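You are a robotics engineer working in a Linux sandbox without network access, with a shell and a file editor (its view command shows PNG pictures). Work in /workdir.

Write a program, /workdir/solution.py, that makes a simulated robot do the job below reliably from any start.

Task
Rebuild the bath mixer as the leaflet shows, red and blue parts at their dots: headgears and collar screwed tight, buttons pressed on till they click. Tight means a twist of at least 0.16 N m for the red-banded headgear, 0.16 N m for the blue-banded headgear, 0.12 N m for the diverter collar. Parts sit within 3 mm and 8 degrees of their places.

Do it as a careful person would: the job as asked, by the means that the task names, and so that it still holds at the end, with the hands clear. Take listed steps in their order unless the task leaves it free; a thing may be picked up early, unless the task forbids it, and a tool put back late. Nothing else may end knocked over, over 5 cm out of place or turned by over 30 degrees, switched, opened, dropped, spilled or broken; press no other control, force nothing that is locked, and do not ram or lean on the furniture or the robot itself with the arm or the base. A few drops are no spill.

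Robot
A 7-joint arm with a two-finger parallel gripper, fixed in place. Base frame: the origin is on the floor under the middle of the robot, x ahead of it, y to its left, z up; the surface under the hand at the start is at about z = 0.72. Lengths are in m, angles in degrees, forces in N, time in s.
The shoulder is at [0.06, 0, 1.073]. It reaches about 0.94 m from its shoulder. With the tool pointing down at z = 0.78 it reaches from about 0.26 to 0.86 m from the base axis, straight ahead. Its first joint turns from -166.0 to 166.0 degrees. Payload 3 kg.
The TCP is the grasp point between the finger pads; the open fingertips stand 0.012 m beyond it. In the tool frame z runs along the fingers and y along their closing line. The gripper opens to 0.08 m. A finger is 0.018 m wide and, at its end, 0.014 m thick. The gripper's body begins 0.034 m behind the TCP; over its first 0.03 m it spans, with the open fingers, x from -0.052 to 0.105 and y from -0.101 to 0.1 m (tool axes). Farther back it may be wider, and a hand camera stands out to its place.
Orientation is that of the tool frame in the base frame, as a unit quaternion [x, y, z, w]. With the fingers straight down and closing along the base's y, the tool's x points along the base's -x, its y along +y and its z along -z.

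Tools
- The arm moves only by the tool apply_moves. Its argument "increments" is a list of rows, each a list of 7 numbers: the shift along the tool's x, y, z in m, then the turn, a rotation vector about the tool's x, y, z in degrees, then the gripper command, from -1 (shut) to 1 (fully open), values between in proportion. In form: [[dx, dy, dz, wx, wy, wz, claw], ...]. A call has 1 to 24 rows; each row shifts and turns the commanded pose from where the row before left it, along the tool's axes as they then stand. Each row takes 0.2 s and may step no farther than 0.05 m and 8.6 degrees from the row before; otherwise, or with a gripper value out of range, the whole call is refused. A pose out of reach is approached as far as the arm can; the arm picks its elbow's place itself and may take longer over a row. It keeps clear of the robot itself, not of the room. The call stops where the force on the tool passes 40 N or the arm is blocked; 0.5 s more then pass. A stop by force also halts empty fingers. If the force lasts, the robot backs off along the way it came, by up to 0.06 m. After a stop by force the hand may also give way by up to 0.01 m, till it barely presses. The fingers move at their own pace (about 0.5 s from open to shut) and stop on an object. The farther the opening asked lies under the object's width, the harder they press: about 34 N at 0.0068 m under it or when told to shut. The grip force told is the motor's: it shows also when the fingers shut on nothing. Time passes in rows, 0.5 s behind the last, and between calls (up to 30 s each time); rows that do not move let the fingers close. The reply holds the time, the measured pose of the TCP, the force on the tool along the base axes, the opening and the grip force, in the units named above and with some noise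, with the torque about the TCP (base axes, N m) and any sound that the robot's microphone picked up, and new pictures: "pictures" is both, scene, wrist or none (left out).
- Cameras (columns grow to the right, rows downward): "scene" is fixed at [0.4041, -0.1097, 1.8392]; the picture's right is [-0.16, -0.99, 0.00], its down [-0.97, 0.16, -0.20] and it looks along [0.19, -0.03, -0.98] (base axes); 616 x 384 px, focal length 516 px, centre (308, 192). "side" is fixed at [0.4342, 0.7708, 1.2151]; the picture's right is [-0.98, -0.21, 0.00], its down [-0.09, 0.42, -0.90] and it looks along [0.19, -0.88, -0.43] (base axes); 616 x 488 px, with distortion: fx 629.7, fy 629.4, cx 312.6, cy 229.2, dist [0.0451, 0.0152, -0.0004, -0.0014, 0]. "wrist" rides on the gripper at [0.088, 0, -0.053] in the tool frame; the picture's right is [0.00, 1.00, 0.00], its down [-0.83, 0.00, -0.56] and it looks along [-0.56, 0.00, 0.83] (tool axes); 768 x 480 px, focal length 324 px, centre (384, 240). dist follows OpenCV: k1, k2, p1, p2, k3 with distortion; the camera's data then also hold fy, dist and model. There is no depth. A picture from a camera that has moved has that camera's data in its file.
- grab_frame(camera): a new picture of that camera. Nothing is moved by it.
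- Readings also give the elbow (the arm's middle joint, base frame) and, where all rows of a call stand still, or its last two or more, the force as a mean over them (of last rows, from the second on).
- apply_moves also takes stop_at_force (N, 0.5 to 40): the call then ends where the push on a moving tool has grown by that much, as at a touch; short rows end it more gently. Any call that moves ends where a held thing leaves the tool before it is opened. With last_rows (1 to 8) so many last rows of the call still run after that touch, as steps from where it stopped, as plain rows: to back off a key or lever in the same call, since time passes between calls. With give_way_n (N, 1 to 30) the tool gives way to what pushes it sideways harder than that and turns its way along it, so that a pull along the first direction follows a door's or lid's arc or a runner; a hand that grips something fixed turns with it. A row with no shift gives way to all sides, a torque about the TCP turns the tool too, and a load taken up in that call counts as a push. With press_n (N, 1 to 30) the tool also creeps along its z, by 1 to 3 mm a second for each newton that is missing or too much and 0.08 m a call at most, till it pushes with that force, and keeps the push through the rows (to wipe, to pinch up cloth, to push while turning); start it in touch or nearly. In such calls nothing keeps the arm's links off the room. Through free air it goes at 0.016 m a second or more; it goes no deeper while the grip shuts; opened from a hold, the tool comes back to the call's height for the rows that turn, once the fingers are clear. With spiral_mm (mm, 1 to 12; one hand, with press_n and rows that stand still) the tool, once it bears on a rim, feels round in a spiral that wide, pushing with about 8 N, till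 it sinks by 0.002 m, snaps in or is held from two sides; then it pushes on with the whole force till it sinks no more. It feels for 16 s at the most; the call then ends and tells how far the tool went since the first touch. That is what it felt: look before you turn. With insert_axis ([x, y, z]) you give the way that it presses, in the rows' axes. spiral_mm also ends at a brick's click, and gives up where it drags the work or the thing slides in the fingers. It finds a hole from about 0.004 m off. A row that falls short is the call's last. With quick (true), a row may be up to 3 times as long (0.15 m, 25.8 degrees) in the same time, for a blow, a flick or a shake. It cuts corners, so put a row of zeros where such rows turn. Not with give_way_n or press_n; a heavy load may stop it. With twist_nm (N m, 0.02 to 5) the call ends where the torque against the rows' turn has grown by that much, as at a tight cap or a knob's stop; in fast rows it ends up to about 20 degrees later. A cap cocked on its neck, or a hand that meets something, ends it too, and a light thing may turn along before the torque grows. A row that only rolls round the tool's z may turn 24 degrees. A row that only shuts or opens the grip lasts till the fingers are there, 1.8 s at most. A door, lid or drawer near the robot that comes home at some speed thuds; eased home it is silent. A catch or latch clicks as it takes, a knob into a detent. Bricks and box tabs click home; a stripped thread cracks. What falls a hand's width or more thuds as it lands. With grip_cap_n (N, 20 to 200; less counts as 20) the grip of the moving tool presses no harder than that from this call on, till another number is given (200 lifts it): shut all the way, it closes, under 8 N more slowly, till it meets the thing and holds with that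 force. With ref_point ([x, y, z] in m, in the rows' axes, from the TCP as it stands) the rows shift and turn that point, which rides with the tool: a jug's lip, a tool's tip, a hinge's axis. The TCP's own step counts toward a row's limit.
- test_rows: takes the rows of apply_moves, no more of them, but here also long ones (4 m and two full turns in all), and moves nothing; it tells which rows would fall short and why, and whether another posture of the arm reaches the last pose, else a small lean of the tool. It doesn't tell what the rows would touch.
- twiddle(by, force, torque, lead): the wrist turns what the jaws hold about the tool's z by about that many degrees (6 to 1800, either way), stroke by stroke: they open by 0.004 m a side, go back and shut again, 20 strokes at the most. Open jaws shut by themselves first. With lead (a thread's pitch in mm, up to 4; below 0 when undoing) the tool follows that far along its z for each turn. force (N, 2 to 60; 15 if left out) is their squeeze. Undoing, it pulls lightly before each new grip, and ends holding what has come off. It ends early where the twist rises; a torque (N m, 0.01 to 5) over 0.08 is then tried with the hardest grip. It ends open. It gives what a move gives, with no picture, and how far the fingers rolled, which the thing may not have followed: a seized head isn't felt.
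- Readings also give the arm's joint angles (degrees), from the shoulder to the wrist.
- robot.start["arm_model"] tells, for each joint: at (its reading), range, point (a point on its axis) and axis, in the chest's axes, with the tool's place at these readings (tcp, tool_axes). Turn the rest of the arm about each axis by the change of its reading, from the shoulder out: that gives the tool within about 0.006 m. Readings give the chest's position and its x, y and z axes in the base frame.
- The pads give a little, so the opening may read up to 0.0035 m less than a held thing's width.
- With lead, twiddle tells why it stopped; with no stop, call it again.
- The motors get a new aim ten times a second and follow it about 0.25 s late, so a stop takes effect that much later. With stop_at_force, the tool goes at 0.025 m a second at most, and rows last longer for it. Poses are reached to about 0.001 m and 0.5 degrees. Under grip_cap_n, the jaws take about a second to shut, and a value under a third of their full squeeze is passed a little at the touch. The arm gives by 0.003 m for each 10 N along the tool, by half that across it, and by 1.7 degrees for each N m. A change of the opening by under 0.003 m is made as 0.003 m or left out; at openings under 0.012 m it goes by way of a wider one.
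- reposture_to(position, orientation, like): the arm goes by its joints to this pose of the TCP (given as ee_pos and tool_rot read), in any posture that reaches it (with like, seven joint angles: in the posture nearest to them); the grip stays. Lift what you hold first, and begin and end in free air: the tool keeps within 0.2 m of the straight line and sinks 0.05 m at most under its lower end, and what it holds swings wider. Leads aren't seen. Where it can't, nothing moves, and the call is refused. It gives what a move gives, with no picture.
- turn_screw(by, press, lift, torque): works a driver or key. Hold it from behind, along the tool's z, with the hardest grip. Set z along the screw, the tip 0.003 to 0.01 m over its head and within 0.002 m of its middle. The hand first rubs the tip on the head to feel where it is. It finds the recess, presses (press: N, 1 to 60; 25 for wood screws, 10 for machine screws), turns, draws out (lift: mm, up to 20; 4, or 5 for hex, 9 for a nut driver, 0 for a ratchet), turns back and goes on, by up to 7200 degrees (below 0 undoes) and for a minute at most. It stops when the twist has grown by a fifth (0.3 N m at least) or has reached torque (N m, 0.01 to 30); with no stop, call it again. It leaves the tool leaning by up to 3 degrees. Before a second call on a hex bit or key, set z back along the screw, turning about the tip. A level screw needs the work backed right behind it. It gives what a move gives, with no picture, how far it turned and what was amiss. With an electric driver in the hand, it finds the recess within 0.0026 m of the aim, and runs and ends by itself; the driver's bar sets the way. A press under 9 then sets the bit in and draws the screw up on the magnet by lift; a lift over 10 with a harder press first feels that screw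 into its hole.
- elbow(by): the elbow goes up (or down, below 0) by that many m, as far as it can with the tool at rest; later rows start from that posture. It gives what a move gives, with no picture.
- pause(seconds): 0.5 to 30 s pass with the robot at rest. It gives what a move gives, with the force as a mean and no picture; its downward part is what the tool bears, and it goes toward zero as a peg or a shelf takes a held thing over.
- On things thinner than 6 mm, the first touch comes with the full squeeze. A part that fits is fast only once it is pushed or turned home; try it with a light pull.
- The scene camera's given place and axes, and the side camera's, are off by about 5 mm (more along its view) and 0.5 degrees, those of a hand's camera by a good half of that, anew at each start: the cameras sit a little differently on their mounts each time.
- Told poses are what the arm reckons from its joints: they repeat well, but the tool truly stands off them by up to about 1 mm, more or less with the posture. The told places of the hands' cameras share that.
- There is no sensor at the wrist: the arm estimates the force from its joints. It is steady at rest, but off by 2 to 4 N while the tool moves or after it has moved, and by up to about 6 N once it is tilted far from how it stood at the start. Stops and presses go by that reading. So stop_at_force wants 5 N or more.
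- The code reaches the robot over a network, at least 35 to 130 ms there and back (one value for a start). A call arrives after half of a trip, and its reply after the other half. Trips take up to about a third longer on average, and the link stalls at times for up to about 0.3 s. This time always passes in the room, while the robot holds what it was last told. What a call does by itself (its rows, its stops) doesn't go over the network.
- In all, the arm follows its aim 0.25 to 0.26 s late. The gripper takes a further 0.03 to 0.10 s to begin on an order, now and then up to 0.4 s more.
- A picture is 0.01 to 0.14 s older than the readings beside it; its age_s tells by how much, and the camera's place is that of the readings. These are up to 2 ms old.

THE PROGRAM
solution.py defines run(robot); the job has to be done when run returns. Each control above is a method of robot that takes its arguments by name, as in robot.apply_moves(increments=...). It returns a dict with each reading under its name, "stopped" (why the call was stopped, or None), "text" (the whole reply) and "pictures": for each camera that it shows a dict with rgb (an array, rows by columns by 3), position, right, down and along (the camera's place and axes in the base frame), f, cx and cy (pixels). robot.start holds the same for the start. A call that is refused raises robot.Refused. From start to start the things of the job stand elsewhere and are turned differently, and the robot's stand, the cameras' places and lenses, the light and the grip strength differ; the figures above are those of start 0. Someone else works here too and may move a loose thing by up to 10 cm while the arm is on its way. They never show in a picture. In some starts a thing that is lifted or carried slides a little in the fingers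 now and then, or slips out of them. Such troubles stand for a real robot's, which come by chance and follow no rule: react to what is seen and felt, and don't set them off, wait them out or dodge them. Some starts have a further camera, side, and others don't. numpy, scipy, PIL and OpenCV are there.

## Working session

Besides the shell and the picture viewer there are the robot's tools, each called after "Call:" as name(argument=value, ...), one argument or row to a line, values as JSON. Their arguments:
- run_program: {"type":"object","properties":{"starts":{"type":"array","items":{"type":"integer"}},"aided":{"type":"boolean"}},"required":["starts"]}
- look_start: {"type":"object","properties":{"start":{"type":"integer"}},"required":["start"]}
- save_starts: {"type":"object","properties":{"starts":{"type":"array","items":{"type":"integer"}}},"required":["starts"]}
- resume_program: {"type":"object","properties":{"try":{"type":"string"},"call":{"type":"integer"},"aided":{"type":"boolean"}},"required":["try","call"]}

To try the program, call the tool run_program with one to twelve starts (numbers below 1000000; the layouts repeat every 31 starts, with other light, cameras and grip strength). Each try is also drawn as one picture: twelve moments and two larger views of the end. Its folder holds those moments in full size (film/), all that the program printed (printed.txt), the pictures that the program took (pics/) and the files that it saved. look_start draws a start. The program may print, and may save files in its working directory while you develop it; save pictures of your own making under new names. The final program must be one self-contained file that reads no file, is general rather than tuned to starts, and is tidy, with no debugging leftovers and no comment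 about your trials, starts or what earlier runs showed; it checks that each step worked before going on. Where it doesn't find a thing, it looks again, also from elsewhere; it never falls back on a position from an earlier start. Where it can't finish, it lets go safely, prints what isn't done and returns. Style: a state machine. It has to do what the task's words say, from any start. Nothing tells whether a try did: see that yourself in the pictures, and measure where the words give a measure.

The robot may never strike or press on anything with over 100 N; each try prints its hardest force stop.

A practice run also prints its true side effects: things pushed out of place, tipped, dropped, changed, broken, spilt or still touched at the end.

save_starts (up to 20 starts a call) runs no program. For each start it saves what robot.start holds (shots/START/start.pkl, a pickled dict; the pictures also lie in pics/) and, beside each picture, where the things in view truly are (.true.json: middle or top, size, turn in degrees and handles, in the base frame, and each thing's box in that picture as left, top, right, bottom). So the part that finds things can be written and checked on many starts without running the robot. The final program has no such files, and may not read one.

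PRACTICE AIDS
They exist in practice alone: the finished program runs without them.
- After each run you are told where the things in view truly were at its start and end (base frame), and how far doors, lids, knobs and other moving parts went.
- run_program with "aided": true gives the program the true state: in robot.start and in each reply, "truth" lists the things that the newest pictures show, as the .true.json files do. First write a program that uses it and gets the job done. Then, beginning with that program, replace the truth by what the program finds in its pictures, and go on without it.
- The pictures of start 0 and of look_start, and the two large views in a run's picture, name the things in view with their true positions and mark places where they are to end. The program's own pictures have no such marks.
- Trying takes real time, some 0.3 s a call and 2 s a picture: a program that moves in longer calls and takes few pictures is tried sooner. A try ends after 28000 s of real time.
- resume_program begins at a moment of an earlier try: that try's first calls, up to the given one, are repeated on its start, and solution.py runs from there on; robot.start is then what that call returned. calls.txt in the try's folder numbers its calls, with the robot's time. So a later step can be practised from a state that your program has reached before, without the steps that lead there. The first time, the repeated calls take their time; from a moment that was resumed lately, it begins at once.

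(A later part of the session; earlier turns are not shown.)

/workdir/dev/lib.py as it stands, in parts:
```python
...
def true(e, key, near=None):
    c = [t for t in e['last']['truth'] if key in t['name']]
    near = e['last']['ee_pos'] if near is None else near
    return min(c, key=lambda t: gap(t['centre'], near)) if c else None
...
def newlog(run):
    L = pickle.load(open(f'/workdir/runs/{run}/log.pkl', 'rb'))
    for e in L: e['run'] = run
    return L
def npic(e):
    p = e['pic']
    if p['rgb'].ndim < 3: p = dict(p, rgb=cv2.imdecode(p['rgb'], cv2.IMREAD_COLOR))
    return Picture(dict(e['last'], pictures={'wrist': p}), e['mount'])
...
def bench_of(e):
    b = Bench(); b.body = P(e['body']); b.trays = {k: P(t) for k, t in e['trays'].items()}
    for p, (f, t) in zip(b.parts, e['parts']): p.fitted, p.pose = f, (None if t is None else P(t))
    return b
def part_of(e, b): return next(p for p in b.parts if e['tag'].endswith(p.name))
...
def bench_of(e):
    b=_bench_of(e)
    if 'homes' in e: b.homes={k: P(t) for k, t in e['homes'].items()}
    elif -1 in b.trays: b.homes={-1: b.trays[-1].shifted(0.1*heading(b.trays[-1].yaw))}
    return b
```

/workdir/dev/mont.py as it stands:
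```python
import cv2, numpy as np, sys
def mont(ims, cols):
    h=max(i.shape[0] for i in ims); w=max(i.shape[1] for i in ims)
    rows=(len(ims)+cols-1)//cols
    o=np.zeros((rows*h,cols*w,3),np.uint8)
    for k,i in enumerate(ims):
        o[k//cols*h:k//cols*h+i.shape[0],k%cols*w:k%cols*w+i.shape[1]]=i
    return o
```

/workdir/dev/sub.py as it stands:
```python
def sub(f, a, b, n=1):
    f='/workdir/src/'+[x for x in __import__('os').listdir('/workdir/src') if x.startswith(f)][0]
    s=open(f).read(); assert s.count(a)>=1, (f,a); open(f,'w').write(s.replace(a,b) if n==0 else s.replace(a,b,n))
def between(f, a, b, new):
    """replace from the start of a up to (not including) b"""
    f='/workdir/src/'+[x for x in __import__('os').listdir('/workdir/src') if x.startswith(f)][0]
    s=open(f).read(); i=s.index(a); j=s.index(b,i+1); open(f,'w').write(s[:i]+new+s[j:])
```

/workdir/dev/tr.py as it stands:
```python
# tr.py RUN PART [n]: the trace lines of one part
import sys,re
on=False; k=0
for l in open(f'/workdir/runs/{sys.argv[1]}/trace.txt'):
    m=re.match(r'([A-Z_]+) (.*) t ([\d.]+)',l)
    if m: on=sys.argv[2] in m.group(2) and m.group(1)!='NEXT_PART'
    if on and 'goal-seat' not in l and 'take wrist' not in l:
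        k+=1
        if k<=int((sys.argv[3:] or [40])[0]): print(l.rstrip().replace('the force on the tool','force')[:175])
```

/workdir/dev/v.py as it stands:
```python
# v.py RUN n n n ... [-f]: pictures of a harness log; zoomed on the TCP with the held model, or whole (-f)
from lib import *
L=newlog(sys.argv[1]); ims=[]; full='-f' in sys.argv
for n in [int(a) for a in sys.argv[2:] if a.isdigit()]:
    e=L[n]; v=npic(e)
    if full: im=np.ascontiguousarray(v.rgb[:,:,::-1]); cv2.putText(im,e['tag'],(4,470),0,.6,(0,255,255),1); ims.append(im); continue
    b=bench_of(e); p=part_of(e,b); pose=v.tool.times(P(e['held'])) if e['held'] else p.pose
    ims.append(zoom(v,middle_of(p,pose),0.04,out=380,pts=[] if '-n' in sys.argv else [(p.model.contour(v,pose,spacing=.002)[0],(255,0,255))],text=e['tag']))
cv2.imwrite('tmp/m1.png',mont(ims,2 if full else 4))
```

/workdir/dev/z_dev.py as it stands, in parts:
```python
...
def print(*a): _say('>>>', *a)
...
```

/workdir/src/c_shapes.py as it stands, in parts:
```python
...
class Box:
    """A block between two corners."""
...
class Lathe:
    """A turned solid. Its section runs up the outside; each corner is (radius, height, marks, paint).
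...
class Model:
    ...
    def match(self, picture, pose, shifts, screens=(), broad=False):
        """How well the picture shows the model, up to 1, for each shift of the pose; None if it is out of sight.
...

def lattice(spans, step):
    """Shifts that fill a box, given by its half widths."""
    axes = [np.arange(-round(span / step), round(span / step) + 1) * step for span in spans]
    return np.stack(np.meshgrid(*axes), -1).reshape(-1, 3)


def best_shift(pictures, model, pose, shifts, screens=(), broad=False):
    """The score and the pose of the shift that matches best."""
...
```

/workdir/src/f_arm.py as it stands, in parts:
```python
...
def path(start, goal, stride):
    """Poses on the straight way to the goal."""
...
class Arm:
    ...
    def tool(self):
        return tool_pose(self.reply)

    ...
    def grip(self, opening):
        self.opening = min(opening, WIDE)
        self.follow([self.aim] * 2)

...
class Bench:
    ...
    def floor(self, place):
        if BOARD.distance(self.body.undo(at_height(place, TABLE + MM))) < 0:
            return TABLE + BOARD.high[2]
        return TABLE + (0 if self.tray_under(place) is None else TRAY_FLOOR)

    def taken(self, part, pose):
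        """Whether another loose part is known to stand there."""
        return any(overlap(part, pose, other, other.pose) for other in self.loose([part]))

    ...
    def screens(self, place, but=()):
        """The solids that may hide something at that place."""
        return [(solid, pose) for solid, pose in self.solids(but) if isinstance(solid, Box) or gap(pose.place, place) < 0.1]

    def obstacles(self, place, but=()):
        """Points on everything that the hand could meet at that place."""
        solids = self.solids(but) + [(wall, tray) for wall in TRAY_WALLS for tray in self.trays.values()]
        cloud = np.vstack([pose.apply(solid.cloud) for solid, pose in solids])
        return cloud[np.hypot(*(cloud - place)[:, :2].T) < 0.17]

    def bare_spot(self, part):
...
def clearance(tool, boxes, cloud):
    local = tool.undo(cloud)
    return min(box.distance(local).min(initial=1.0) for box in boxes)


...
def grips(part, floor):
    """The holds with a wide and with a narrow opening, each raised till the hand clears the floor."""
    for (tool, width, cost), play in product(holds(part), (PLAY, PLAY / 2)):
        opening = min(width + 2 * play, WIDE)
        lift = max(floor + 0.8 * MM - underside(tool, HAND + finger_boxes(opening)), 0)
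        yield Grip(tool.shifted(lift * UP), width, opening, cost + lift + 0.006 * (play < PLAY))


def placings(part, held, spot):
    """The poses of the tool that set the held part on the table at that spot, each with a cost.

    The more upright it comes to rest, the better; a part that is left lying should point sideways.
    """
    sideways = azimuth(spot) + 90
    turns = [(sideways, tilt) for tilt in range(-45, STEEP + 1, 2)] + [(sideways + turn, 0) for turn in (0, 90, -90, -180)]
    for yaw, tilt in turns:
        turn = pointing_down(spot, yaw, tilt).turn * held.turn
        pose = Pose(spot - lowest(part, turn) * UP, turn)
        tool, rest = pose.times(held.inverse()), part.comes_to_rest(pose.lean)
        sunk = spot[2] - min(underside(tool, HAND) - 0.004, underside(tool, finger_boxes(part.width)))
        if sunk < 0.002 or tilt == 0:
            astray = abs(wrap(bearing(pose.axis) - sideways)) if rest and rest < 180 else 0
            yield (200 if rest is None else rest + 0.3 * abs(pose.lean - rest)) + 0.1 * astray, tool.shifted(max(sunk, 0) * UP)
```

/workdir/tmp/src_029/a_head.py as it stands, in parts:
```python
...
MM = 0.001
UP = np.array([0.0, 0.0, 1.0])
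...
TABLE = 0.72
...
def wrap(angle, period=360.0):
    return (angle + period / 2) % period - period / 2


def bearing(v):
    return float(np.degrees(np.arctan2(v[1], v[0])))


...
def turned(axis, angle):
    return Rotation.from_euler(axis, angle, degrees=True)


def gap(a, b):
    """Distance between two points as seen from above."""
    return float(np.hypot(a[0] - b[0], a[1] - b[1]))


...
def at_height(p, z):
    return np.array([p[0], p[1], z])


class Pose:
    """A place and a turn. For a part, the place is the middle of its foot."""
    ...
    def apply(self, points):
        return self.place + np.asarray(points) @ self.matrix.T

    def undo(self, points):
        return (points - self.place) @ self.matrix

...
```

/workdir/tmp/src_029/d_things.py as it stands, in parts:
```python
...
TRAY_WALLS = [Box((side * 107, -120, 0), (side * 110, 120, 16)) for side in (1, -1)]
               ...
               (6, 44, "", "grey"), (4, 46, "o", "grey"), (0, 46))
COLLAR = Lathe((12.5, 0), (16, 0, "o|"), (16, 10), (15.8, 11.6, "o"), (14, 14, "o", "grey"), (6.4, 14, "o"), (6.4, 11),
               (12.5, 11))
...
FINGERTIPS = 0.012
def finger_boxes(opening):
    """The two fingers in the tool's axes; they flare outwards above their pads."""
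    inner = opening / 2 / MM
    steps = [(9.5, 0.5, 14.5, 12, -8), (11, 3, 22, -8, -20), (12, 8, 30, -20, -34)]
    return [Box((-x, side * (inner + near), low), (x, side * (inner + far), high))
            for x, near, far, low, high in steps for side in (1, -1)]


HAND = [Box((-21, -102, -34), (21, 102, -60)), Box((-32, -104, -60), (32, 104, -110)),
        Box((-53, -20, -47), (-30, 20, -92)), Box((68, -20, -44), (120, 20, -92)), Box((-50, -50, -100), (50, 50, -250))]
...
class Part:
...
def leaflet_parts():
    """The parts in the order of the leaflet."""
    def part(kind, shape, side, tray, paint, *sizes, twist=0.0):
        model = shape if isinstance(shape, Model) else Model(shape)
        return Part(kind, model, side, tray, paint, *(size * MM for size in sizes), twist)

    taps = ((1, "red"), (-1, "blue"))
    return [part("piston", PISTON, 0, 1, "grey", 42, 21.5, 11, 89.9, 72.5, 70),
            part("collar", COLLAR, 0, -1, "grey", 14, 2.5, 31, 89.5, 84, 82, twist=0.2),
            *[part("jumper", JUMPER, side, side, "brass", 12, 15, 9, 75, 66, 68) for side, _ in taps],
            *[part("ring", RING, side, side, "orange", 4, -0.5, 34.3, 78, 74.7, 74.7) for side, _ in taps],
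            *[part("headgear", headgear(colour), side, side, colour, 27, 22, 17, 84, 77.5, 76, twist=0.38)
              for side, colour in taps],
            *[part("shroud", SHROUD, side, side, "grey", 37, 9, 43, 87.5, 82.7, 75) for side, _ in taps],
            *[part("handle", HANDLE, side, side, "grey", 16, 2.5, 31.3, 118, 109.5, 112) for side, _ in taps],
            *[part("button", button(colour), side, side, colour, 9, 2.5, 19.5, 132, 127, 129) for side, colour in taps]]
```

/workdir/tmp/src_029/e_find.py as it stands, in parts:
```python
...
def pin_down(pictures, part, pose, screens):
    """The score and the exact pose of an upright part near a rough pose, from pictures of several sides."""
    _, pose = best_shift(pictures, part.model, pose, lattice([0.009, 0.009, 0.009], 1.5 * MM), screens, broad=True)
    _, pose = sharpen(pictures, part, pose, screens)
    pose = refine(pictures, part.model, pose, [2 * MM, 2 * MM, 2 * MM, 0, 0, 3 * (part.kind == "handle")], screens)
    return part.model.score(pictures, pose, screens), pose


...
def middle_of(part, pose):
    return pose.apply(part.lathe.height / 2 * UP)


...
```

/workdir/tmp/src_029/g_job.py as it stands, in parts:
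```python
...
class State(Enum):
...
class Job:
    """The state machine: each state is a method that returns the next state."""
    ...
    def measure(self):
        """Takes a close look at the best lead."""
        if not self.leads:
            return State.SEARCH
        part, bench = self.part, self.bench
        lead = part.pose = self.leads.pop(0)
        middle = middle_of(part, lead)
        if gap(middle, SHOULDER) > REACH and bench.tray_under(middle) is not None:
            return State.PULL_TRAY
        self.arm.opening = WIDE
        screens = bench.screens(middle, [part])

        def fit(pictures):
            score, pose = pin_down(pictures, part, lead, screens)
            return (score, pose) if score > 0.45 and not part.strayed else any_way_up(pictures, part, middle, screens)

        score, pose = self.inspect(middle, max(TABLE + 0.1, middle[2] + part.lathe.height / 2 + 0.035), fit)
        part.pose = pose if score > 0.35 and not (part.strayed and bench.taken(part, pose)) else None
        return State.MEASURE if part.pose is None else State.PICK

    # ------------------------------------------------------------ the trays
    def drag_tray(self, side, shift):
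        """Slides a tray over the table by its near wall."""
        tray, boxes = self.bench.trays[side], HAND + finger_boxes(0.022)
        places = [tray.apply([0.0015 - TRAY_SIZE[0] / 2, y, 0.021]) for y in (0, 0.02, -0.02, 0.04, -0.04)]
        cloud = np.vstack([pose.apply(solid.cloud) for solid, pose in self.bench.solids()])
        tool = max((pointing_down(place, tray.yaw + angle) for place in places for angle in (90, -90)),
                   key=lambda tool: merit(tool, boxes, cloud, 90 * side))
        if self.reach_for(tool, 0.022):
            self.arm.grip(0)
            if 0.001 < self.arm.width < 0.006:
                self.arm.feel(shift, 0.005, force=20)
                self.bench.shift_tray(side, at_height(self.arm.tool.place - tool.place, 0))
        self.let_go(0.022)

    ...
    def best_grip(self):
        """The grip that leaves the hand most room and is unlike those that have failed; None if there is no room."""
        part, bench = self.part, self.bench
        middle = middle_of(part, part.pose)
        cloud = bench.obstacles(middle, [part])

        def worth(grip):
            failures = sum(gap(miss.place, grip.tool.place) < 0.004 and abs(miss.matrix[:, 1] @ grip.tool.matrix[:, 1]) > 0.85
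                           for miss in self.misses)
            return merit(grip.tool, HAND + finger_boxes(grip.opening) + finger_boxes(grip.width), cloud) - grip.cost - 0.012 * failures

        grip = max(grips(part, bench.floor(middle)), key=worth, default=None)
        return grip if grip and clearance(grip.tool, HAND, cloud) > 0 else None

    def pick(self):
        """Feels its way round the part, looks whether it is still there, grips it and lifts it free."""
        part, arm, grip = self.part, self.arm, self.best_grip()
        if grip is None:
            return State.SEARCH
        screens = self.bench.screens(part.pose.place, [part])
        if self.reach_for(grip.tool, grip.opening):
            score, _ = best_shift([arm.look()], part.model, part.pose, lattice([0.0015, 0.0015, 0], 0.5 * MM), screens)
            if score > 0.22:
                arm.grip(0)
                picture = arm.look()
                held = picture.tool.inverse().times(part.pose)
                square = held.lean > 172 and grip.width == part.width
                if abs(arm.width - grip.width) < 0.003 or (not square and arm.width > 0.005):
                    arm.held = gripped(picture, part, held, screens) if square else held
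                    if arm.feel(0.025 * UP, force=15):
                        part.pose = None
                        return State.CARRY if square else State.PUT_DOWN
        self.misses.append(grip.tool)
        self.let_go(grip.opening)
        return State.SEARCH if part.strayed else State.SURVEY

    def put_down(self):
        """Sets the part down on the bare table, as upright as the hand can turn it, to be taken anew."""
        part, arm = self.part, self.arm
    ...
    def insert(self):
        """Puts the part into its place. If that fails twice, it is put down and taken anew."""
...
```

View /workdir/tmp/m2.png

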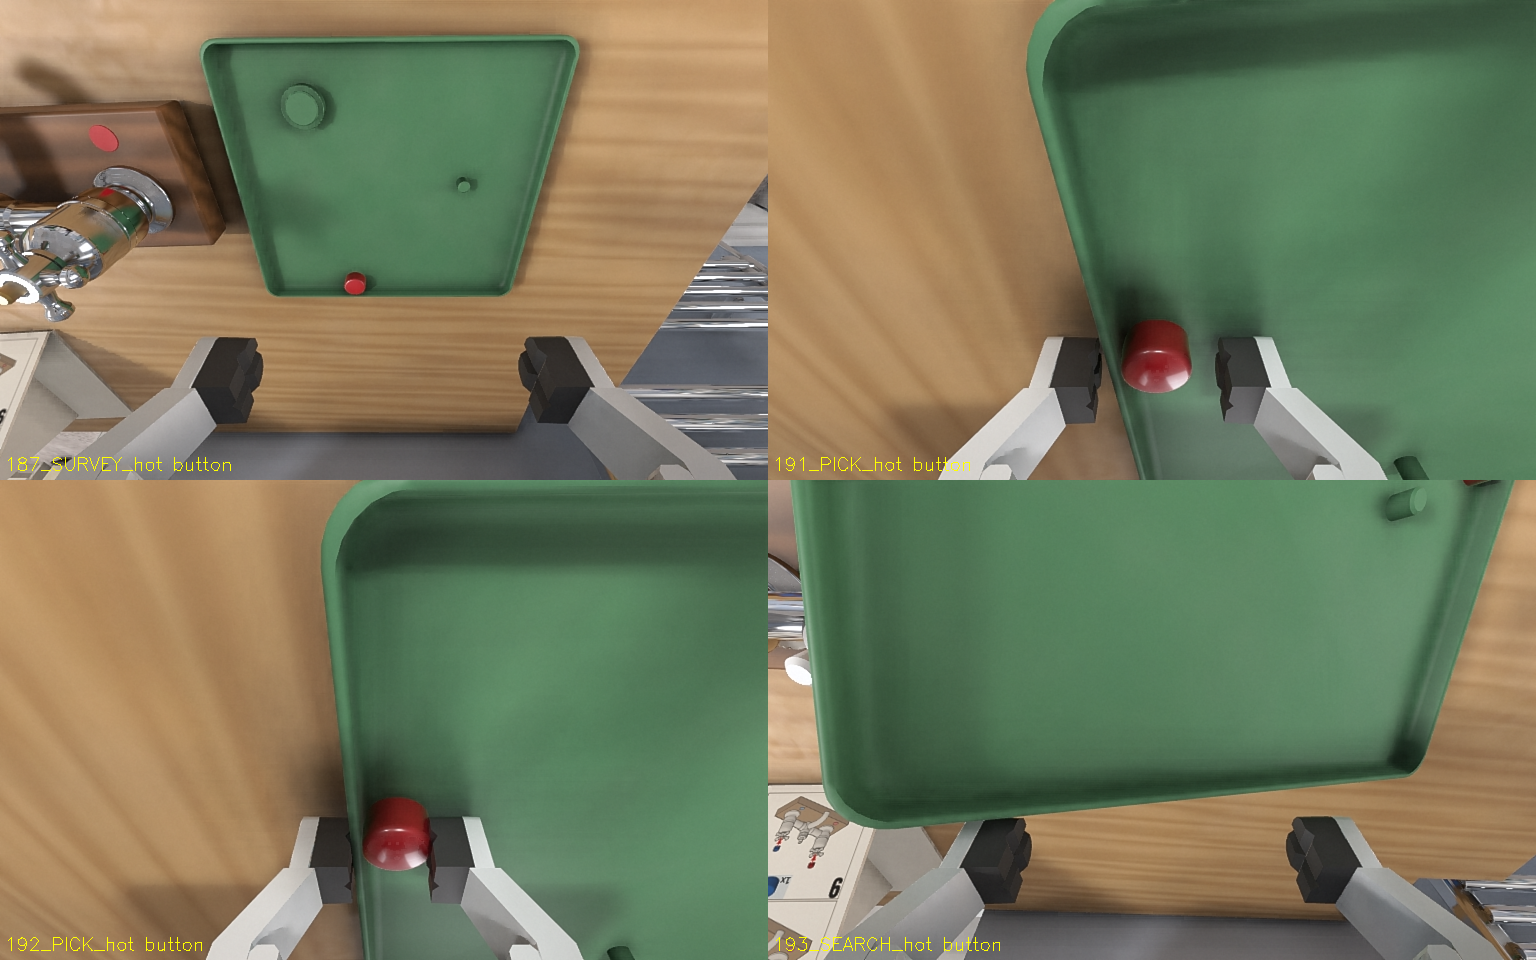

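View /workdir/tmp/m1.png

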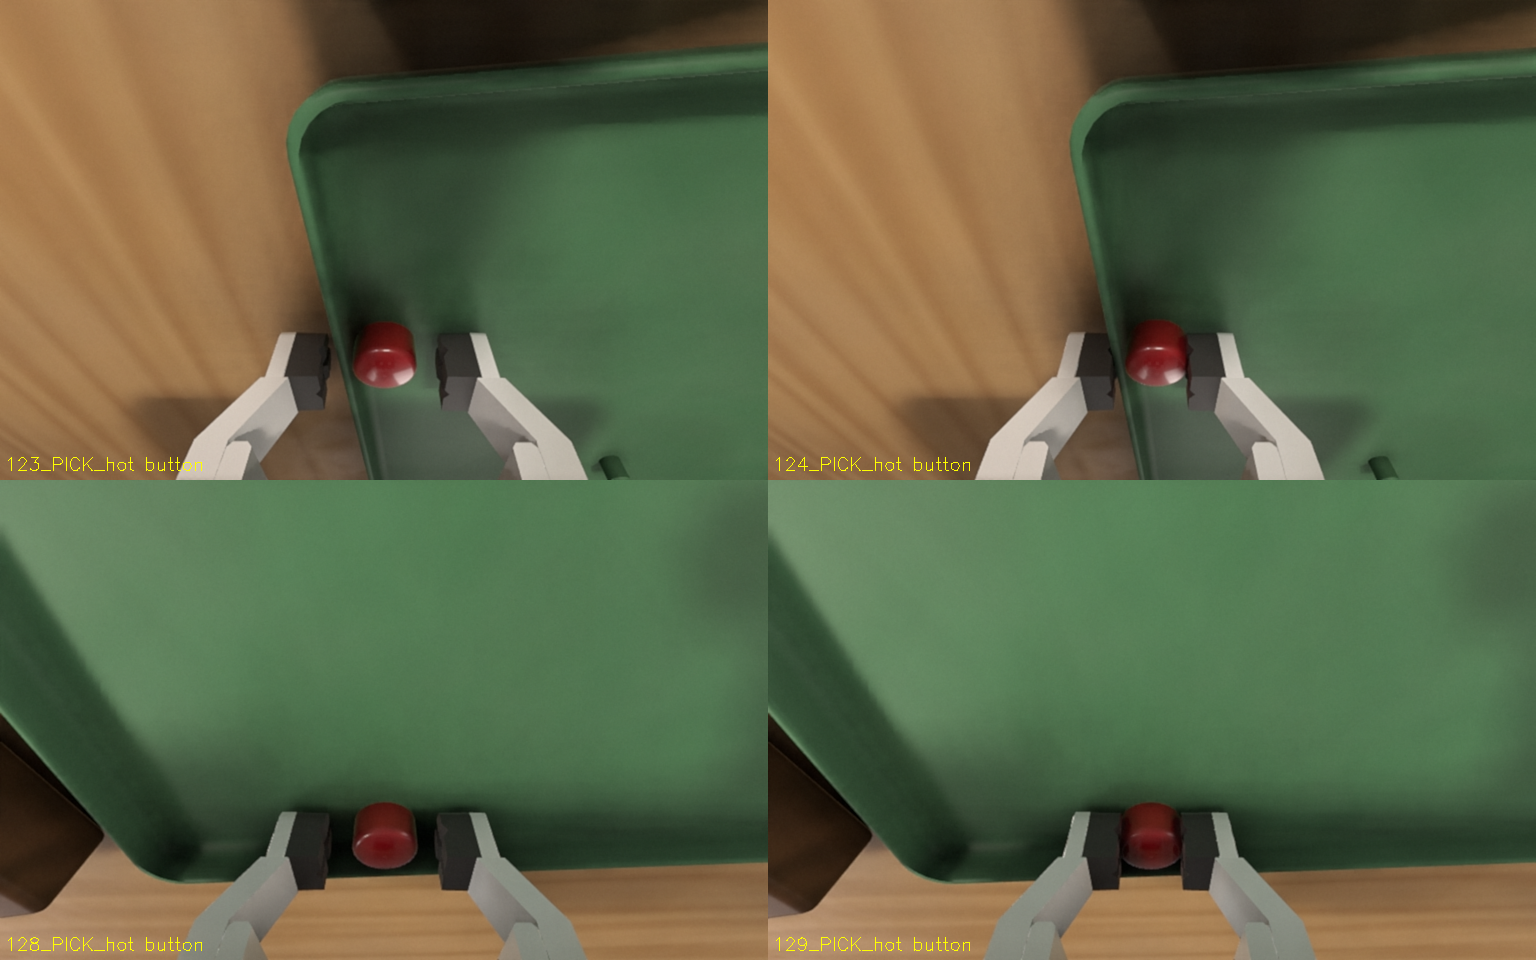

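```bash
cd /workdir && ./py - <<'EOF'
from lib import *
import glob
out=[]
for run in sorted(glob.glob('runs/02[79]_*')):
    run=os.path.basename(run); L=newlog(run)
    for e in L:
        if 'MEASURE_hot button' in e['tag'] or 'MEASURE_cold button' in e['tag']:
            b=bench_of(e); p=part_of(e,b)
            t=true(e,'tray'); bt=true(e,'button')
            if t is None or bt is None: continue
            T=Pose(at_height(t['centre'],TABLE),turned('z',t['yaw']))
            est=b.trays[p.tray]
            print(run,e['tag'][4:],t['name'],np.round(np.array(t['size'])*1000),'est-true in tray axes',np.round(est.undo(T.place)[:2]*-1000,1),'dyaw %.1f'%wrap(est.yaw-t['yaw'],90),'button in true tray',np.round((est.turn.inv().apply(np.array(bt['centre'])-T.place))[:2]*1000,1))
            break
EOF
```

```text
027_start10 MEASURE_hot button hot tap tray [240. 220.  16.] est-true in tray axes [-2.1 -0.2] dyaw -0.1 button in true tray [ 65.8 -12. ]
027_start15 MEASURE_hot button hot tap tray [240. 220.  16.] est-true in tray axes [-1.9  0.4] dyaw -0.3 button in true tray [ 68.3 -33.4]
027_start19 MEASURE_hot button hot tap tray [240. 220.  16.] est-true in tray axes [-1.8 -0.4] dyaw -0.5 button in true tray [ 65.9 -11.4]
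027_start23 MEASURE_hot button hot tap tray [240. 220.  16.] est-true in tray axes [-0.1  0.9] dyaw -0.5 button in true tray [ 95.6 -14.1]
027_start27 MEASURE_hot button hot tap tray [240. 220.  16.] est-true in tray axes [-2.4  0.2] dyaw 0.1 button in true tray [ 96.1 -38.9]
027_start28 MEASURE_hot button hot tap tray [240. 220.  16.] est-true in tray axes [-1.1 -0.9] dyaw 0.0 button in true tray [ 66. -12.]
027_start29 MEASURE_hot button hot tap tray [240. 220.  16.] est-true in tray axes [-1.3 -0.3] dyaw -0.2 button in true tray [ 66.4 -12. ]
027_start30 MEASURE_hot button hot tap tray [240. 220.  16.] est-true in tray axes [-0.8 -2.5] dyaw -0.3 button in true tray [ 65.8 -11.7]
027_start5 MEASURE_hot button hot tap tray [240. 220.  16.] est-true in tray axes [-1.3 -0.7] dyaw -0.3 button in true tray [ 66.6 -12.5]
027_start6 MEASURE_hot button hot tap tray [240. 220.  16.] est-true in tray axes [-1.2 -1.1] dyaw -0.7 button in true tray [ 66.6 -11.9]
027_start8 MEASURE_hot button hot tap tray [240. 220.  16.] est-true in tray axes [-1.9  0.1] dyaw -0.1 button in true tray [ 85.  -14.8]
027_start9 MEASURE_hot button hot tap tray [240. 220.  16.] est-true in tray axes [-1.6 -0.3] dyaw -0.0 button in true tray [ 94.  -27.9]
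029_start0 MEASURE_hot button hot tap tray [240. 220.  16.] est-true in tray axes [-0.3  0.1] dyaw -0.0 button in true tray [ 66.  -11.9]
029_start1 MEASURE_hot button hot tap tray [240. 220.  16.] est-true in tray axes [-3.3  0.7] dyaw -0.1 button in true tray [ 96.2 -32.4]
029_start12 MEASURE_hot button hot tap tray [240. 220.  16.] est-true in tray axes [-1.9 -1. ] dyaw 0.1 button in true tray [ 65.9 -11. ]
029_start16 MEASURE_hot button hot tap tray [240. 220.  16.] est-true in tray axes [-0.9  0.9] dyaw 0.0 button in true tray [ 79.  -10.1]
029_start17 MEASURE_hot button hot tap tray [240. 220.  16.] est-true in tray axes [-2.5 -0.1] dyaw -0.2 button in true tray [ 89.1 -28.7]
029_start18 MEASURE_hot button hot tap tray [240. 220.  16.] est-true in tray axes [-2.6 -0.7] dyaw -0.1 button in true tray [ 82.  -35.9]
029_start4 MEASURE_hot button hot tap tray [240. 220.  16.] est-true in tray axes [-2.7  0.7] dyaw -0.1 button in true tray [ 65.1 -36.7]
029_start7 MEASURE_hot button hot tap tray [240. 220.  16.] est-true in tray axes [-2.6 -0.3] dyaw -0.1 button in true tray [ 91.  -22.8]
```

```bash
cd /workdir && ./py - <<'EOF'
from lib import *
import glob,re,collections
for run in ('029_start1','027_start27','027_start8'):
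    L=newlog(run); last=None
    for e in L:
        tr=[t for t in e['last']['truth'] if t['name']=='hot tap tray']; bt=[t for t in e['last']['truth'] if 'button' in t['name'] and 'red' in t['name']]
        if tr and bt:
            T=Pose(at_height(tr[0]['centre'],TABLE),turned('z',bearing(tr[0]['centre'])+wrap(tr[0]['yaw']+90-bearing(tr[0]['centre']),180)))
            s=np.round(T.undo(np.array(bt[0]['centre']))[:2]*1000)
            if last is None or np.abs(s-last).max()>1: print(run,e['tag'],e['last']['time_s'],s,tr[0]['centre'],bt[0]['yaw']); last=s
W=collections.defaultdict(list)
for f in glob.glob('runs/02[2-9]_*/trace.txt'):
    name=None
    for l in open(f):
        m=re.match(r'PICK \w+ (\w+) t',l)
        if m: name=m[1]
        m=re.match(r'    gripped .* w ([\d.]+) g',l)
        if m: W[name].append(float(m[1]))
for k,v in W.items(): print(k,len(v),np.percentile(v,[0,2,10,50,90,98,100]))
EOF
```

```text
029_start1 1_MEASURE_BODY_ 8.5 [ 96. -33.] [0.381, 0.607, 0.728] 153.0
029_start1 192_PICK_hot button 1549.7 [ 97. -35.] [0.375, 0.614, 0.728] 149.0
029_start1 193_SEARCH_hot button 1562.4 [-38.  95.] [0.41, 0.475, 0.808] -20.0
029_start1 195_SEARCH_hot button 1572.0 [-81. 102.] [0.405, 0.448, 0.796] -65.0
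029_start1 212_SEARCH_hot button 1700.5 [-82. 107.] [0.405, 0.447, 0.796] -85.0
029_start1 223_MEASURE_hot button 1741.0 [-84. 107.] [0.404, 0.442, 0.794] -86.0
029_start1 238_SEARCH_hot button 1851.7 [-84. 105.] [0.403, 0.442, 0.793] -84.0
027_start27 2_MEASURE_BODY_ 9.2 [ 95. -37.] [0.31, 0.677, 0.728] 35.0
027_start27 102_SURVEY_hot handle 897.7 [ 96. -39.] [0.288, 0.656, 0.728] 34.0
027_start27 130_CARRY_hot button 1078.0 [  61. -190.] [0.287, 0.655, 0.728] 42.0
027_start27 148_RETURN_TRAYS_ 1217.3 [  32. -191.] [0.307, 0.676, 0.728] 40.0
027_start8 0_FIND_BODY_ 3.9 [ 85. -15.] [0.648, 0.26, 0.728] -73.0
027_start8 123_CARRY_hot button 988.1 [   6. -215.] [0.648, 0.26, 0.728] -72.0
piston 58 [10.4   10.542 10.97  11.8   12.    12.1   14.6  ]
collar 54 [30.5  30.5  30.73 31.2  31.5  31.5  31.5 ]
jumper 96 [ 8.4  8.4  8.7  9.   9.2  9.2 18. ]
ring 86 [33.1  33.31 33.6  33.9  34.4  34.63 34.7 ]
headgear 101 [ 8.4 16.5 16.7 17.1 17.3 26.6 60. ]
shroud 92 [41.4   41.682 41.8   42.6   43.    43.036 43.2  ]
handle 71 [31.  31.  31.2 31.5 31.7 31.7 31.8]
button 89 [12.5   18.356 18.68  18.9   19.3   19.524 21.7  ]
```

```bash
cd /workdir && python3 dev/tr.py 029_start12 "diverter collar" 150 | grep -v "stop in row\|goal-seat" | head -70
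```

```text
SURVEY diverter collar t 97.8
    leads #21 ['err [-0.  -0.5  0. ] tilt 0 yaw -49.0 lean 0']
MEASURE diverter collar t 102.8
PULL_TRAY diverter collar t 102.8
SURVEY diverter collar t 122.6
    leads #22 ['err [-0. -1.  0.] tilt 0 yaw -50.0 lean 0']
MEASURE diverter collar t 128.5
    pin #25 0.64 z 3.2 lean 0.0 yaw -41.4 err [ 0.4 -0.6 -0.8] tilt 0 yaw -50.0
PICK diverter collar t 138.3
    grip wrist -8 tilt 0 open 47 cost 0.0 room 7.8
    gripped [ 0.2 -0.  13.9] w 31.5 g 27.4
CARRY diverter collar t 155.5
    stop  thud F [0.8, 0.0, 1.1] T -0.26 wrist -26 w 36.5 z 0.8778 foot 144.2
INJECT diverter collar far
>>> The diverter collar slipped out of the fingers.
SEARCH diverter collar t 161.6
    leads #28 ['err [ 2.5 -1.5 -6. ] tilt 146 yaw 133.0 lean 180', 'err [28.5 13.9  3. ] tilt 146 yaw 133.0 lean 90']
MEASURE diverter collar t 163.7
    pin #31 0.34 z 18.7 lean 180.0 yaw -41.4 err [ 0.7 -1.4 -3.3] tilt 146 yaw 133.0
    any #31 0.67 z 19.8 lean 146.5 yaw 24.1 err [ 0.6 -1.  -1.1] tilt 146 yaw 133.0
PICK diverter collar t 177.7
    grip wrist 97 tilt 0 open 47 cost 15.0 room 0.4
    gripped [-4.4  0.4 -1. ] w 31.5 g 27.1
PUT_DOWN diverter collar t 217.4
    down tilt 55 lean 91 [57.5, 36.5, 4.2, 123.9, -63.1, 64.9, -19.7
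MEASURE diverter collar t 233.2
    pin #36 0.50 z 15.6 lean 91.3 yaw -1.9 err [ 0.6 -0.5 -0.6] tilt 90 yaw -137.0
    any #36 0.51 z 15.4 lean 90.1 yaw 1.7 err [ 0.6 -0.7 -0.7] tilt 90 yaw -137.0
PICK diverter collar t 243.8
    grip wrist -89 tilt 0 open 47 cost 15.0 room 21.3
    gripped [ 8.3 -0.4  5.5] w 30.5 g 27.2
PUT_DOWN diverter collar t 267.6
    down tilt 29 lean 61 [17.2, 27.4, 19.0, 135.5, 43.0, 30.1, -138.7
MEASURE diverter collar t 287.5
    pin #41 0.06 z 6.2 lean 61.3 yaw 35.7
    any #41 0.45 z 1.8 lean 0.0 yaw -41.4
    pin #44 0.10 z 5.5 lean 61.3 yaw 41.7
    any #44 0.34 z 4.7 lean 0.0 yaw -41.4
PICK diverter collar t 313.7
    grip wrist 3 tilt 0 open 47 cost 0.0 room 64.2
    gripped [ 0.  -0.  14.5] w 30.5 g 26.9
CARRY diverter collar t 341.1
    held #47 0.39 [ 0.  -0.  14.5] lean 0.1 w 30.5 err [-0.  -0.6  0.7] tilt 179 yaw -14.0
INSERT diverter collar t 345.7
    held #48 0.39 [ 0.  -0.  14.5] lean 0.1 w 30.5 err [ 0.2 -0.4  0.9] tilt 179 yaw -14.0
CARRY diverter collar t 392.5
    held #49 0.20 [ 0.  -0.  14.5] lean 0.1 w 30.5 err [ 0.3 -1.3 -0.3] tilt 179 yaw -13.0
MEASURE_BODY diverter collar t 394.9
    body [536.3 512.2 719.5] 42.4 mount [ 2.   0.2  1.1 -2.6  3.5  2.3]
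CARRY diverter collar t 404.7
    held #53 0.16 [ 0.  -0.  14.5] lean 0.1 w 30.5 err [ 0.4 -1.6 -0.4] tilt 179 yaw -22.0
INSERT diverter collar t 406.9
    held #54 0.27 [ 0.   0.  13.4] lean 0.2 w 30.5 err [ 0.3 -1.4  0.8] tilt 179 yaw -22.0
PUT_DOWN diverter collar t 455.3
    down tilt 0 lean 0 [51.8, 25.5, -6.4, 141.1, 11.5, 13.8, 81.8
MEASURE diverter collar t 471.8
    pin #57 0.50 z 2.1 lean 0.2 yaw 40.9 err [ 0.1 -0.8  2.1] tilt 180 yaw -151.0
    any #57 0.60 z 13.3 lean 179.9 yaw -42.4 err [ 0.1 -0.8 -0.7] tilt 180 yaw -151.0
PICK diverter collar t 480.6
    grip wrist 89 tilt 55 open 47 cost 9.0 room 18.3
    gripped [-0.7 -0.3  5.9] w 30.5 g 27.1
PUT_DOWN diverter collar t 511.0
    down tilt 29 lean 96 [7.6, 28.9, 26.8, 136.2, 35.1, 28.0, -133.7
MEASURE diverter collar t 527.4
    pin #62 0.39 z 16.3 lean 96.0 yaw 7.3 err [ 0.5 -1.8 -0.4] tilt 90 yaw -136.0
    any #62 0.49 z 15.4 lean 90.2 yaw 1.4 err [-0.2 -0.9 -0.6] tilt 90 yaw -136.0
PICK diverter collar t 537.2
    grip wrist 89 tilt 55 open 47 cost 0.0 room 21.7
    gripped [ 4.4  0.3 12.8] w 30.7 g 26.5
PUT_DOWN diverter collar t 570.0
```

```bash
cd /workdir && ./py dev/v.py 029_start12 39 40 41 42 43 44 55 56 57 23 24 25 -n && ./py - <<'EOF'
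from lib import *
L=newlog('029_start12')
for grp in ((39,40,41),(42,43,44),(55,56,57),(23,24,25)):
    pics=[npic(L[i]) for i in grp]; e=L[grp[-1]]; b=bench_of(e); p=part_of(e,b)
    mid=middle_of(p,p.pose); scr=b.screens(mid,[p])
    for lean in (0,180):
        turn=turned('y',lean); start=Pose(at_height(mid,b.floor(mid)+.007)-turn.apply(.007*UP),turn)
        _,q=best_shift(pics,p.model,start,lattice([.012,.012,0],.001),scr,True)
        s,q2=pin_down(pics,p,q,scr)
        print(grp,lean,'%.2f'%s,'mid z %.1f'%((middle_of(p,q2)[2]-b.floor(mid))*1000),[round(float(p.model.match(v,q2,np.zeros((1,3)),scr)[0]),2) for v in pics], '| on floor %.2f'%best_shift(pics,p.model,q,lattice([.002,.002,.001],.0005),scr)[0])
EOF
```

```text
(39, 40, 41) 0 0.45 mid z 8.8 [0.49, 0.49, 0.36] | on floor -0.09
(39, 40, 41) 180 0.33 mid z 10.2 [0.29, 0.5, 0.2] | on floor 0.07
(42, 43, 44) 0 0.43 mid z 8.6 [0.38, 0.47, 0.46] | on floor 0.03
(42, 43, 44) 180 0.37 mid z 9.4 [0.25, 0.44, 0.41] | on floor 0.09
(55, 56, 57) 0 0.49 mid z 9.1 [0.52, 0.5, 0.46] | on floor 0.45
(55, 56, 57) 180 0.60 mid z 6.3 [0.65, 0.61, 0.54] | on floor 0.61
(23, 24, 25) 0 0.64 mid z 6.2 [0.62, 0.67, 0.64] | on floor 0.64
(23, 24, 25) 180 0.34 mid z 6.1 [0.42, 0.14, 0.45] | on floor 0.37
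```

View /workdir/tmp/m1.png

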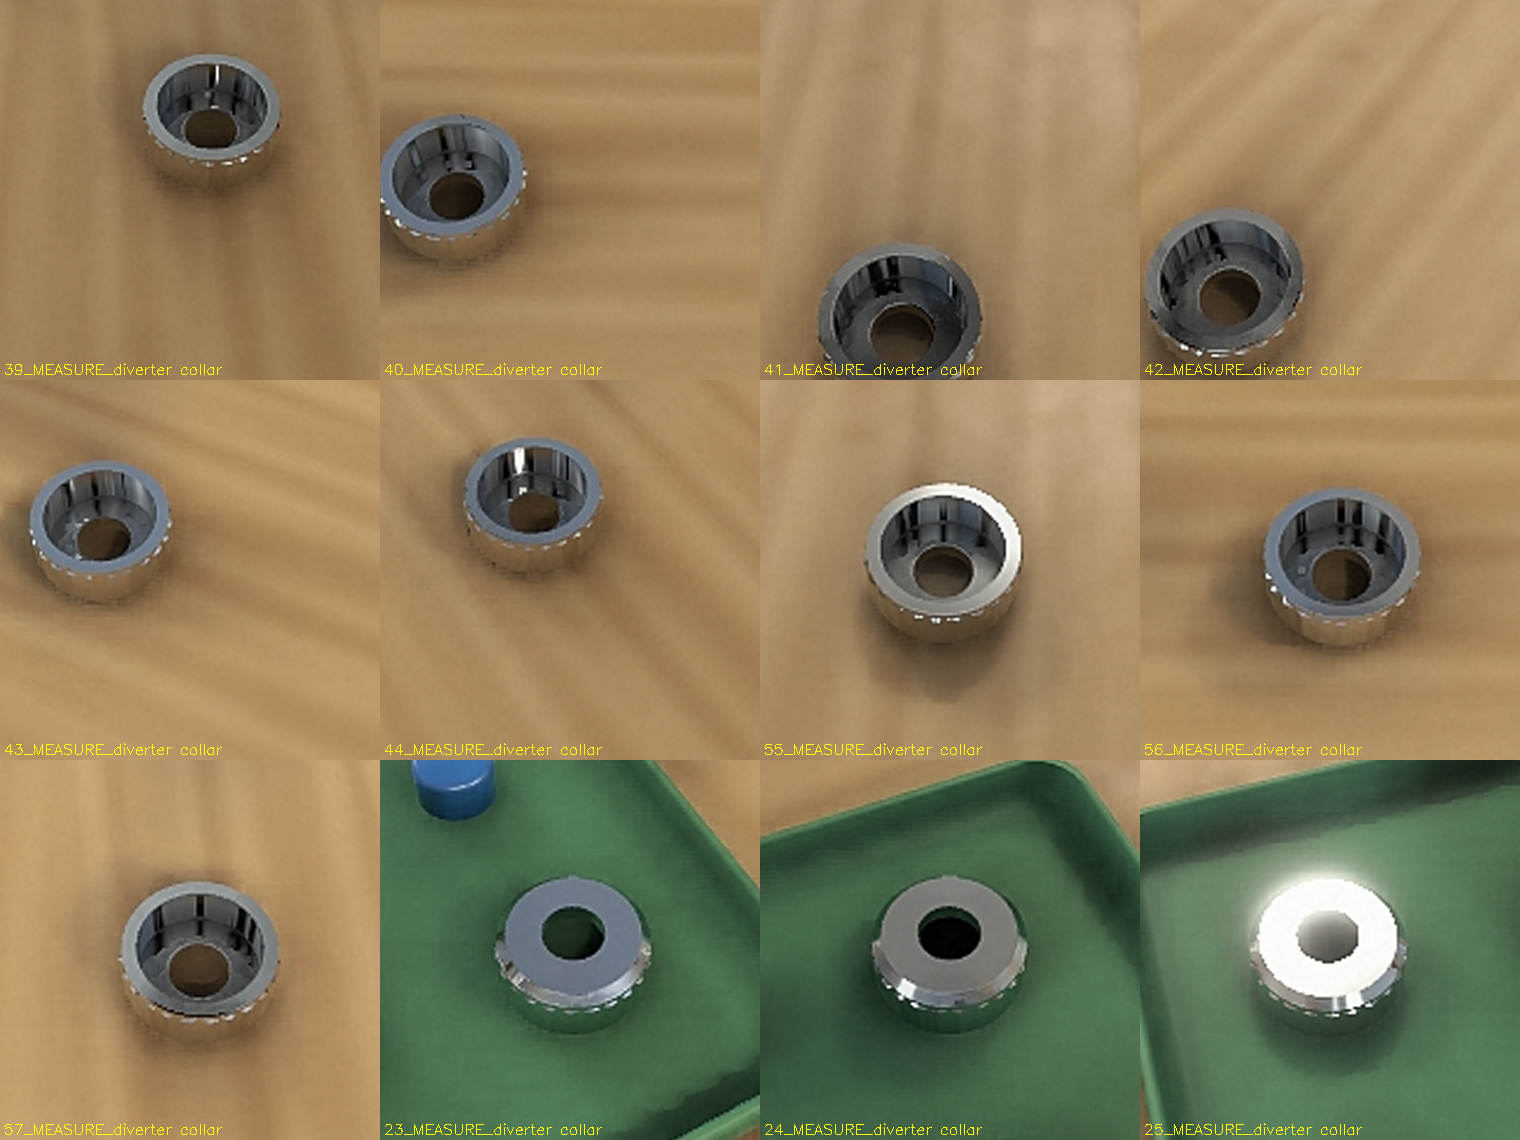

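```bash
cd /workdir && ./py - <<'EOF'
from sub import *
sub('d','COLLAR = Lathe((12.5, 0), (16, 0, "o|")','COLLAR = Lathe((12.5, 0, "o"), (16, 0, "o|")')
sub('d','"grey", 42, 21.5, 11, 89.9','"grey", 42, 21.5, 11.5, 89.9')
sub('f','''    def obstacles(self, place, but=()):
        """Points on everything that the hand could meet at that place."""
        solids = self.solids(but) + [(wall, tray) for wall in TRAY_WALLS for tray in self.trays.values()]
        cloud = np.vstack([pose.apply(solid.cloud) for solid, pose in solids])
        return cloud[np.hypot(*(cloud - place)[:, :2].T) < 0.17]
''','''    def walls(self):
        return [(wall, tray) for wall in TRAY_WALLS for tray in self.trays.values()]

    def obstacles(self, place, but=()):
        """Points on everything that the hand could meet at that place."""
        cloud = points_on(self.solids(but) + self.walls())
        return cloud[np.hypot(*(cloud - place)[:, :2].T) < 0.17]
''')
sub('c','''def lattice(spans, step):''','''def points_on(solids):
    return np.vstack([np.zeros((0, 3))] + [pose.apply(solid.cloud) for solid, pose in solids])


def lattice(spans, step):''')
sub('g','''        cloud = np.vstack([pose.apply(solid.cloud) for solid, pose in self.bench.solids()])
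''','''        cloud = points_on(self.bench.solids())
''')
sub('g','''        cloud = bench.obstacles(middle, [part])

        def worth(grip):''','''        cloud, walls = bench.obstacles(middle, [part]), points_on(bench.walls())

        def worth(grip):''')
sub('g','''        grip = max(grips(part, bench.floor(middle)), key=worth, default=None)
''','''        grip = max((grip for grip in grips(part, bench.floor(middle)) if not straddles(grip, walls)), key=worth, default=None)
''')
sub('f','''def placings(part, held, spot):''','''def straddles(grip, walls):
    """Whether a wall runs between the fingers, so that they would take it along with the part."""
    inner = grip.opening / 2 / MM
    return clearance(grip.tool, [Box((-5, -inner, FINGERTIPS / MM + 1), (5, inner, -8))], walls) < 0


def placings(part, held, spot):''')
sub('g','''                if abs(arm.width - grip.width) < 0.003 or (not square and arm.width > 0.005):''','''                if -0.003 < arm.width - grip.width < 0.0015 or (not square and 0.005 < arm.width < grip.width + 0.004):''')
sub('g','''        part.pose = pose if score > 0.35 and not (part.strayed and bench.taken(part, pose)) else None
        return State.MEASURE if part.pose is None else State.PICK
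''','''        part.pose = None
        if score > 0.35 and not (part.strayed and bench.taken(part, pose)):
            if gap(middle_of(part, pose), middle) < 0.012:
                part.pose = pose
                return State.PICK
            self.leads.insert(0, pose)
        return State.MEASURE
''')
EOF
./py - <<'EOF'
from lib import *
L=newlog('029_start12')
for grp in ((55,56,57),(23,24,25)):
    pics=[npic(L[i]) for i in grp]; e=L[grp[-1]]; b=bench_of(e); p=part_of(e,b)
    mid=middle_of(p,p.pose); scr=b.screens(mid,[p])
    for lean in (0,180):
        turn=turned('y',lean); start=Pose(at_height(mid,b.floor(mid)+.007)-turn.apply(.007*UP),turn)
        _,q=best_shift(pics,p.model,start,lattice([.012,.012,0],.001),scr,True)
        s,q2=pin_down(pics,p,q,scr)
        print(grp,lean,'%.2f'%s,'mid z %.1f'%((middle_of(p,q2)[2]-b.floor(mid))*1000))
class J: pass
for run,n in (('029_start1',191),('027_start27',123),('027_start27',128)):
    e=newlog(run)[n]; j=J(); j.bench=bench_of(e); j.part=part_of(e,j.bench); j.misses=[]
    t=time.time(); g=Job.best_grip(j); 
    print(run,'yaw vs tray %.0f'%wrap(g.tool.yaw-j.bench.trays[1].yaw),'open',g.opening,'cost',g.cost,'room',clearance(g.tool,HAND+finger_boxes(g.opening),j.bench.obstacles(g.tool.place,[j.part])),j.bench.trays[1].undo(g.tool.place),j.bench.trays[1].undo(j.part.pose.place),time.time()-t)
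EOF
```

```text
(55, 56, 57) 0 0.47 mid z 9.1
(55, 56, 57) 180 0.65 mid z 6.4
(23, 24, 25) 0 0.64 mid z 6.2
(23, 24, 25) 180 0.32 mid z 6.2
029_start1 yaw vs tray -5 open 0.035500000000000004 cost 0.006 room -0.0010532155796803815 [ 0.0963 -0.0319  0.0191] [ 0.0993 -0.0322  0.0046] 0.11016201972961426
027_start27 yaw vs tray -4 open 0.035500000000000004 cost 0.006 room 0.0005471326554022305 [ 0.095  -0.038   0.0182] [ 0.098  -0.0382  0.0037] 0.20601463317871094
027_start27 yaw vs tray -4 open 0.035500000000000004 cost 0.006 room 0.0004349648233578987 [ 0.0953 -0.038   0.0183] [ 0.0983 -0.0382  0.0038] 0.2097632884979248
```

```bash
cd /workdir && grep -n -B6 -A6 "was stopped" runs/029_start*/trace.txt | cut -c1-220 | head -60; grep -h "stop in\|stop " runs/029_start0/trace.txt | cut -c1-60 | sort | uniq -c | sort -rn | head -12
```

```text
runs/029_start0/trace.txt-411-MEASURE cold button t 1901.2
runs/029_start0/trace.txt-412-    pin #236 0.31 z 8.4 lean 0.0 yaw -9.7 err [1.3 0.9 0.4] tilt 90 yaw -43.0
runs/029_start0/trace.txt-413-    any #236 0.58 z 13.5 lean 89.0 yaw 36.2 err [ 0.8  0.5 -0.4] tilt 90 yaw -43.0
runs/029_start0/trace.txt-414-PICK cold button t 1912.2
runs/029_start0/trace.txt-415-    grip wrist 11 tilt 0 open 34 cost 22.2 room 8.0
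runs/029_start0/trace.txt-416-    stop in row 1: the force on the tool pa  F [-1.8, -0.5, -0.3] T 0.02 wrist 12 w 34.3 z 0.7368 
runs/029_start0/trace.txt:417:>>> A move was stopped in PICK.
runs/029_start0/trace.txt-418-SEARCH cold button t 1950.0
runs/029_start0/trace.txt-419-    leads #237 ['err [ 4.   5.5 -6. ] tilt 90 yaw -43.0 lean 0']
runs/029_start0/trace.txt-420-MEASURE cold button t 1955.1
runs/029_start0/trace.txt-421-    pin #240 0.30 z 8.0 lean 0.0 yaw -9.7 err [ 1.7  0.7 -0. ] tilt 90 yaw -43.0
runs/029_start0/trace.txt-422-    any #240 0.58 z 13.5 lean 88.7 yaw 36.3 err [ 1.   0.6 -0.4] tilt 90 yaw -43.0
runs/029_start0/trace.txt-423-PICK cold button t 1964.3
      1     stop in row 9: the force on the tool ch  F [-2.1, -0.3, 
      1     stop in row 8: the torque grew by the a  F [1.0, 0.7, -0
      1     stop in row 8: the torque grew by the a  F [0.7, 0.3, 0.
      1     stop in row 8: the force on the tool ch  F [-1.8, -0.6, 
      1     stop in row 8: the force on the tool ch  F [-1.7, -0.1, 
      1     stop in row 7: the force on the tool ch snap F [0.9, -0.
      1     stop in row 6: the force on the tool ch  F [-1.7, 0.3, 0
      1     stop in row 5: the force on the tool ch  F [-2.5, -0.6, 
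      1     stop in row 4: the force on the tool ch  F [-0.5, -0.2, 
      1     stop in row 24: the torque grew by the   F [-0.9, 1.3, -
      1     stop in row 24: the torque grew by the   F [-0.8, -0.4, 
      1     stop in row 24: the force on the tool c  F [-0.6, 0.7, -
```

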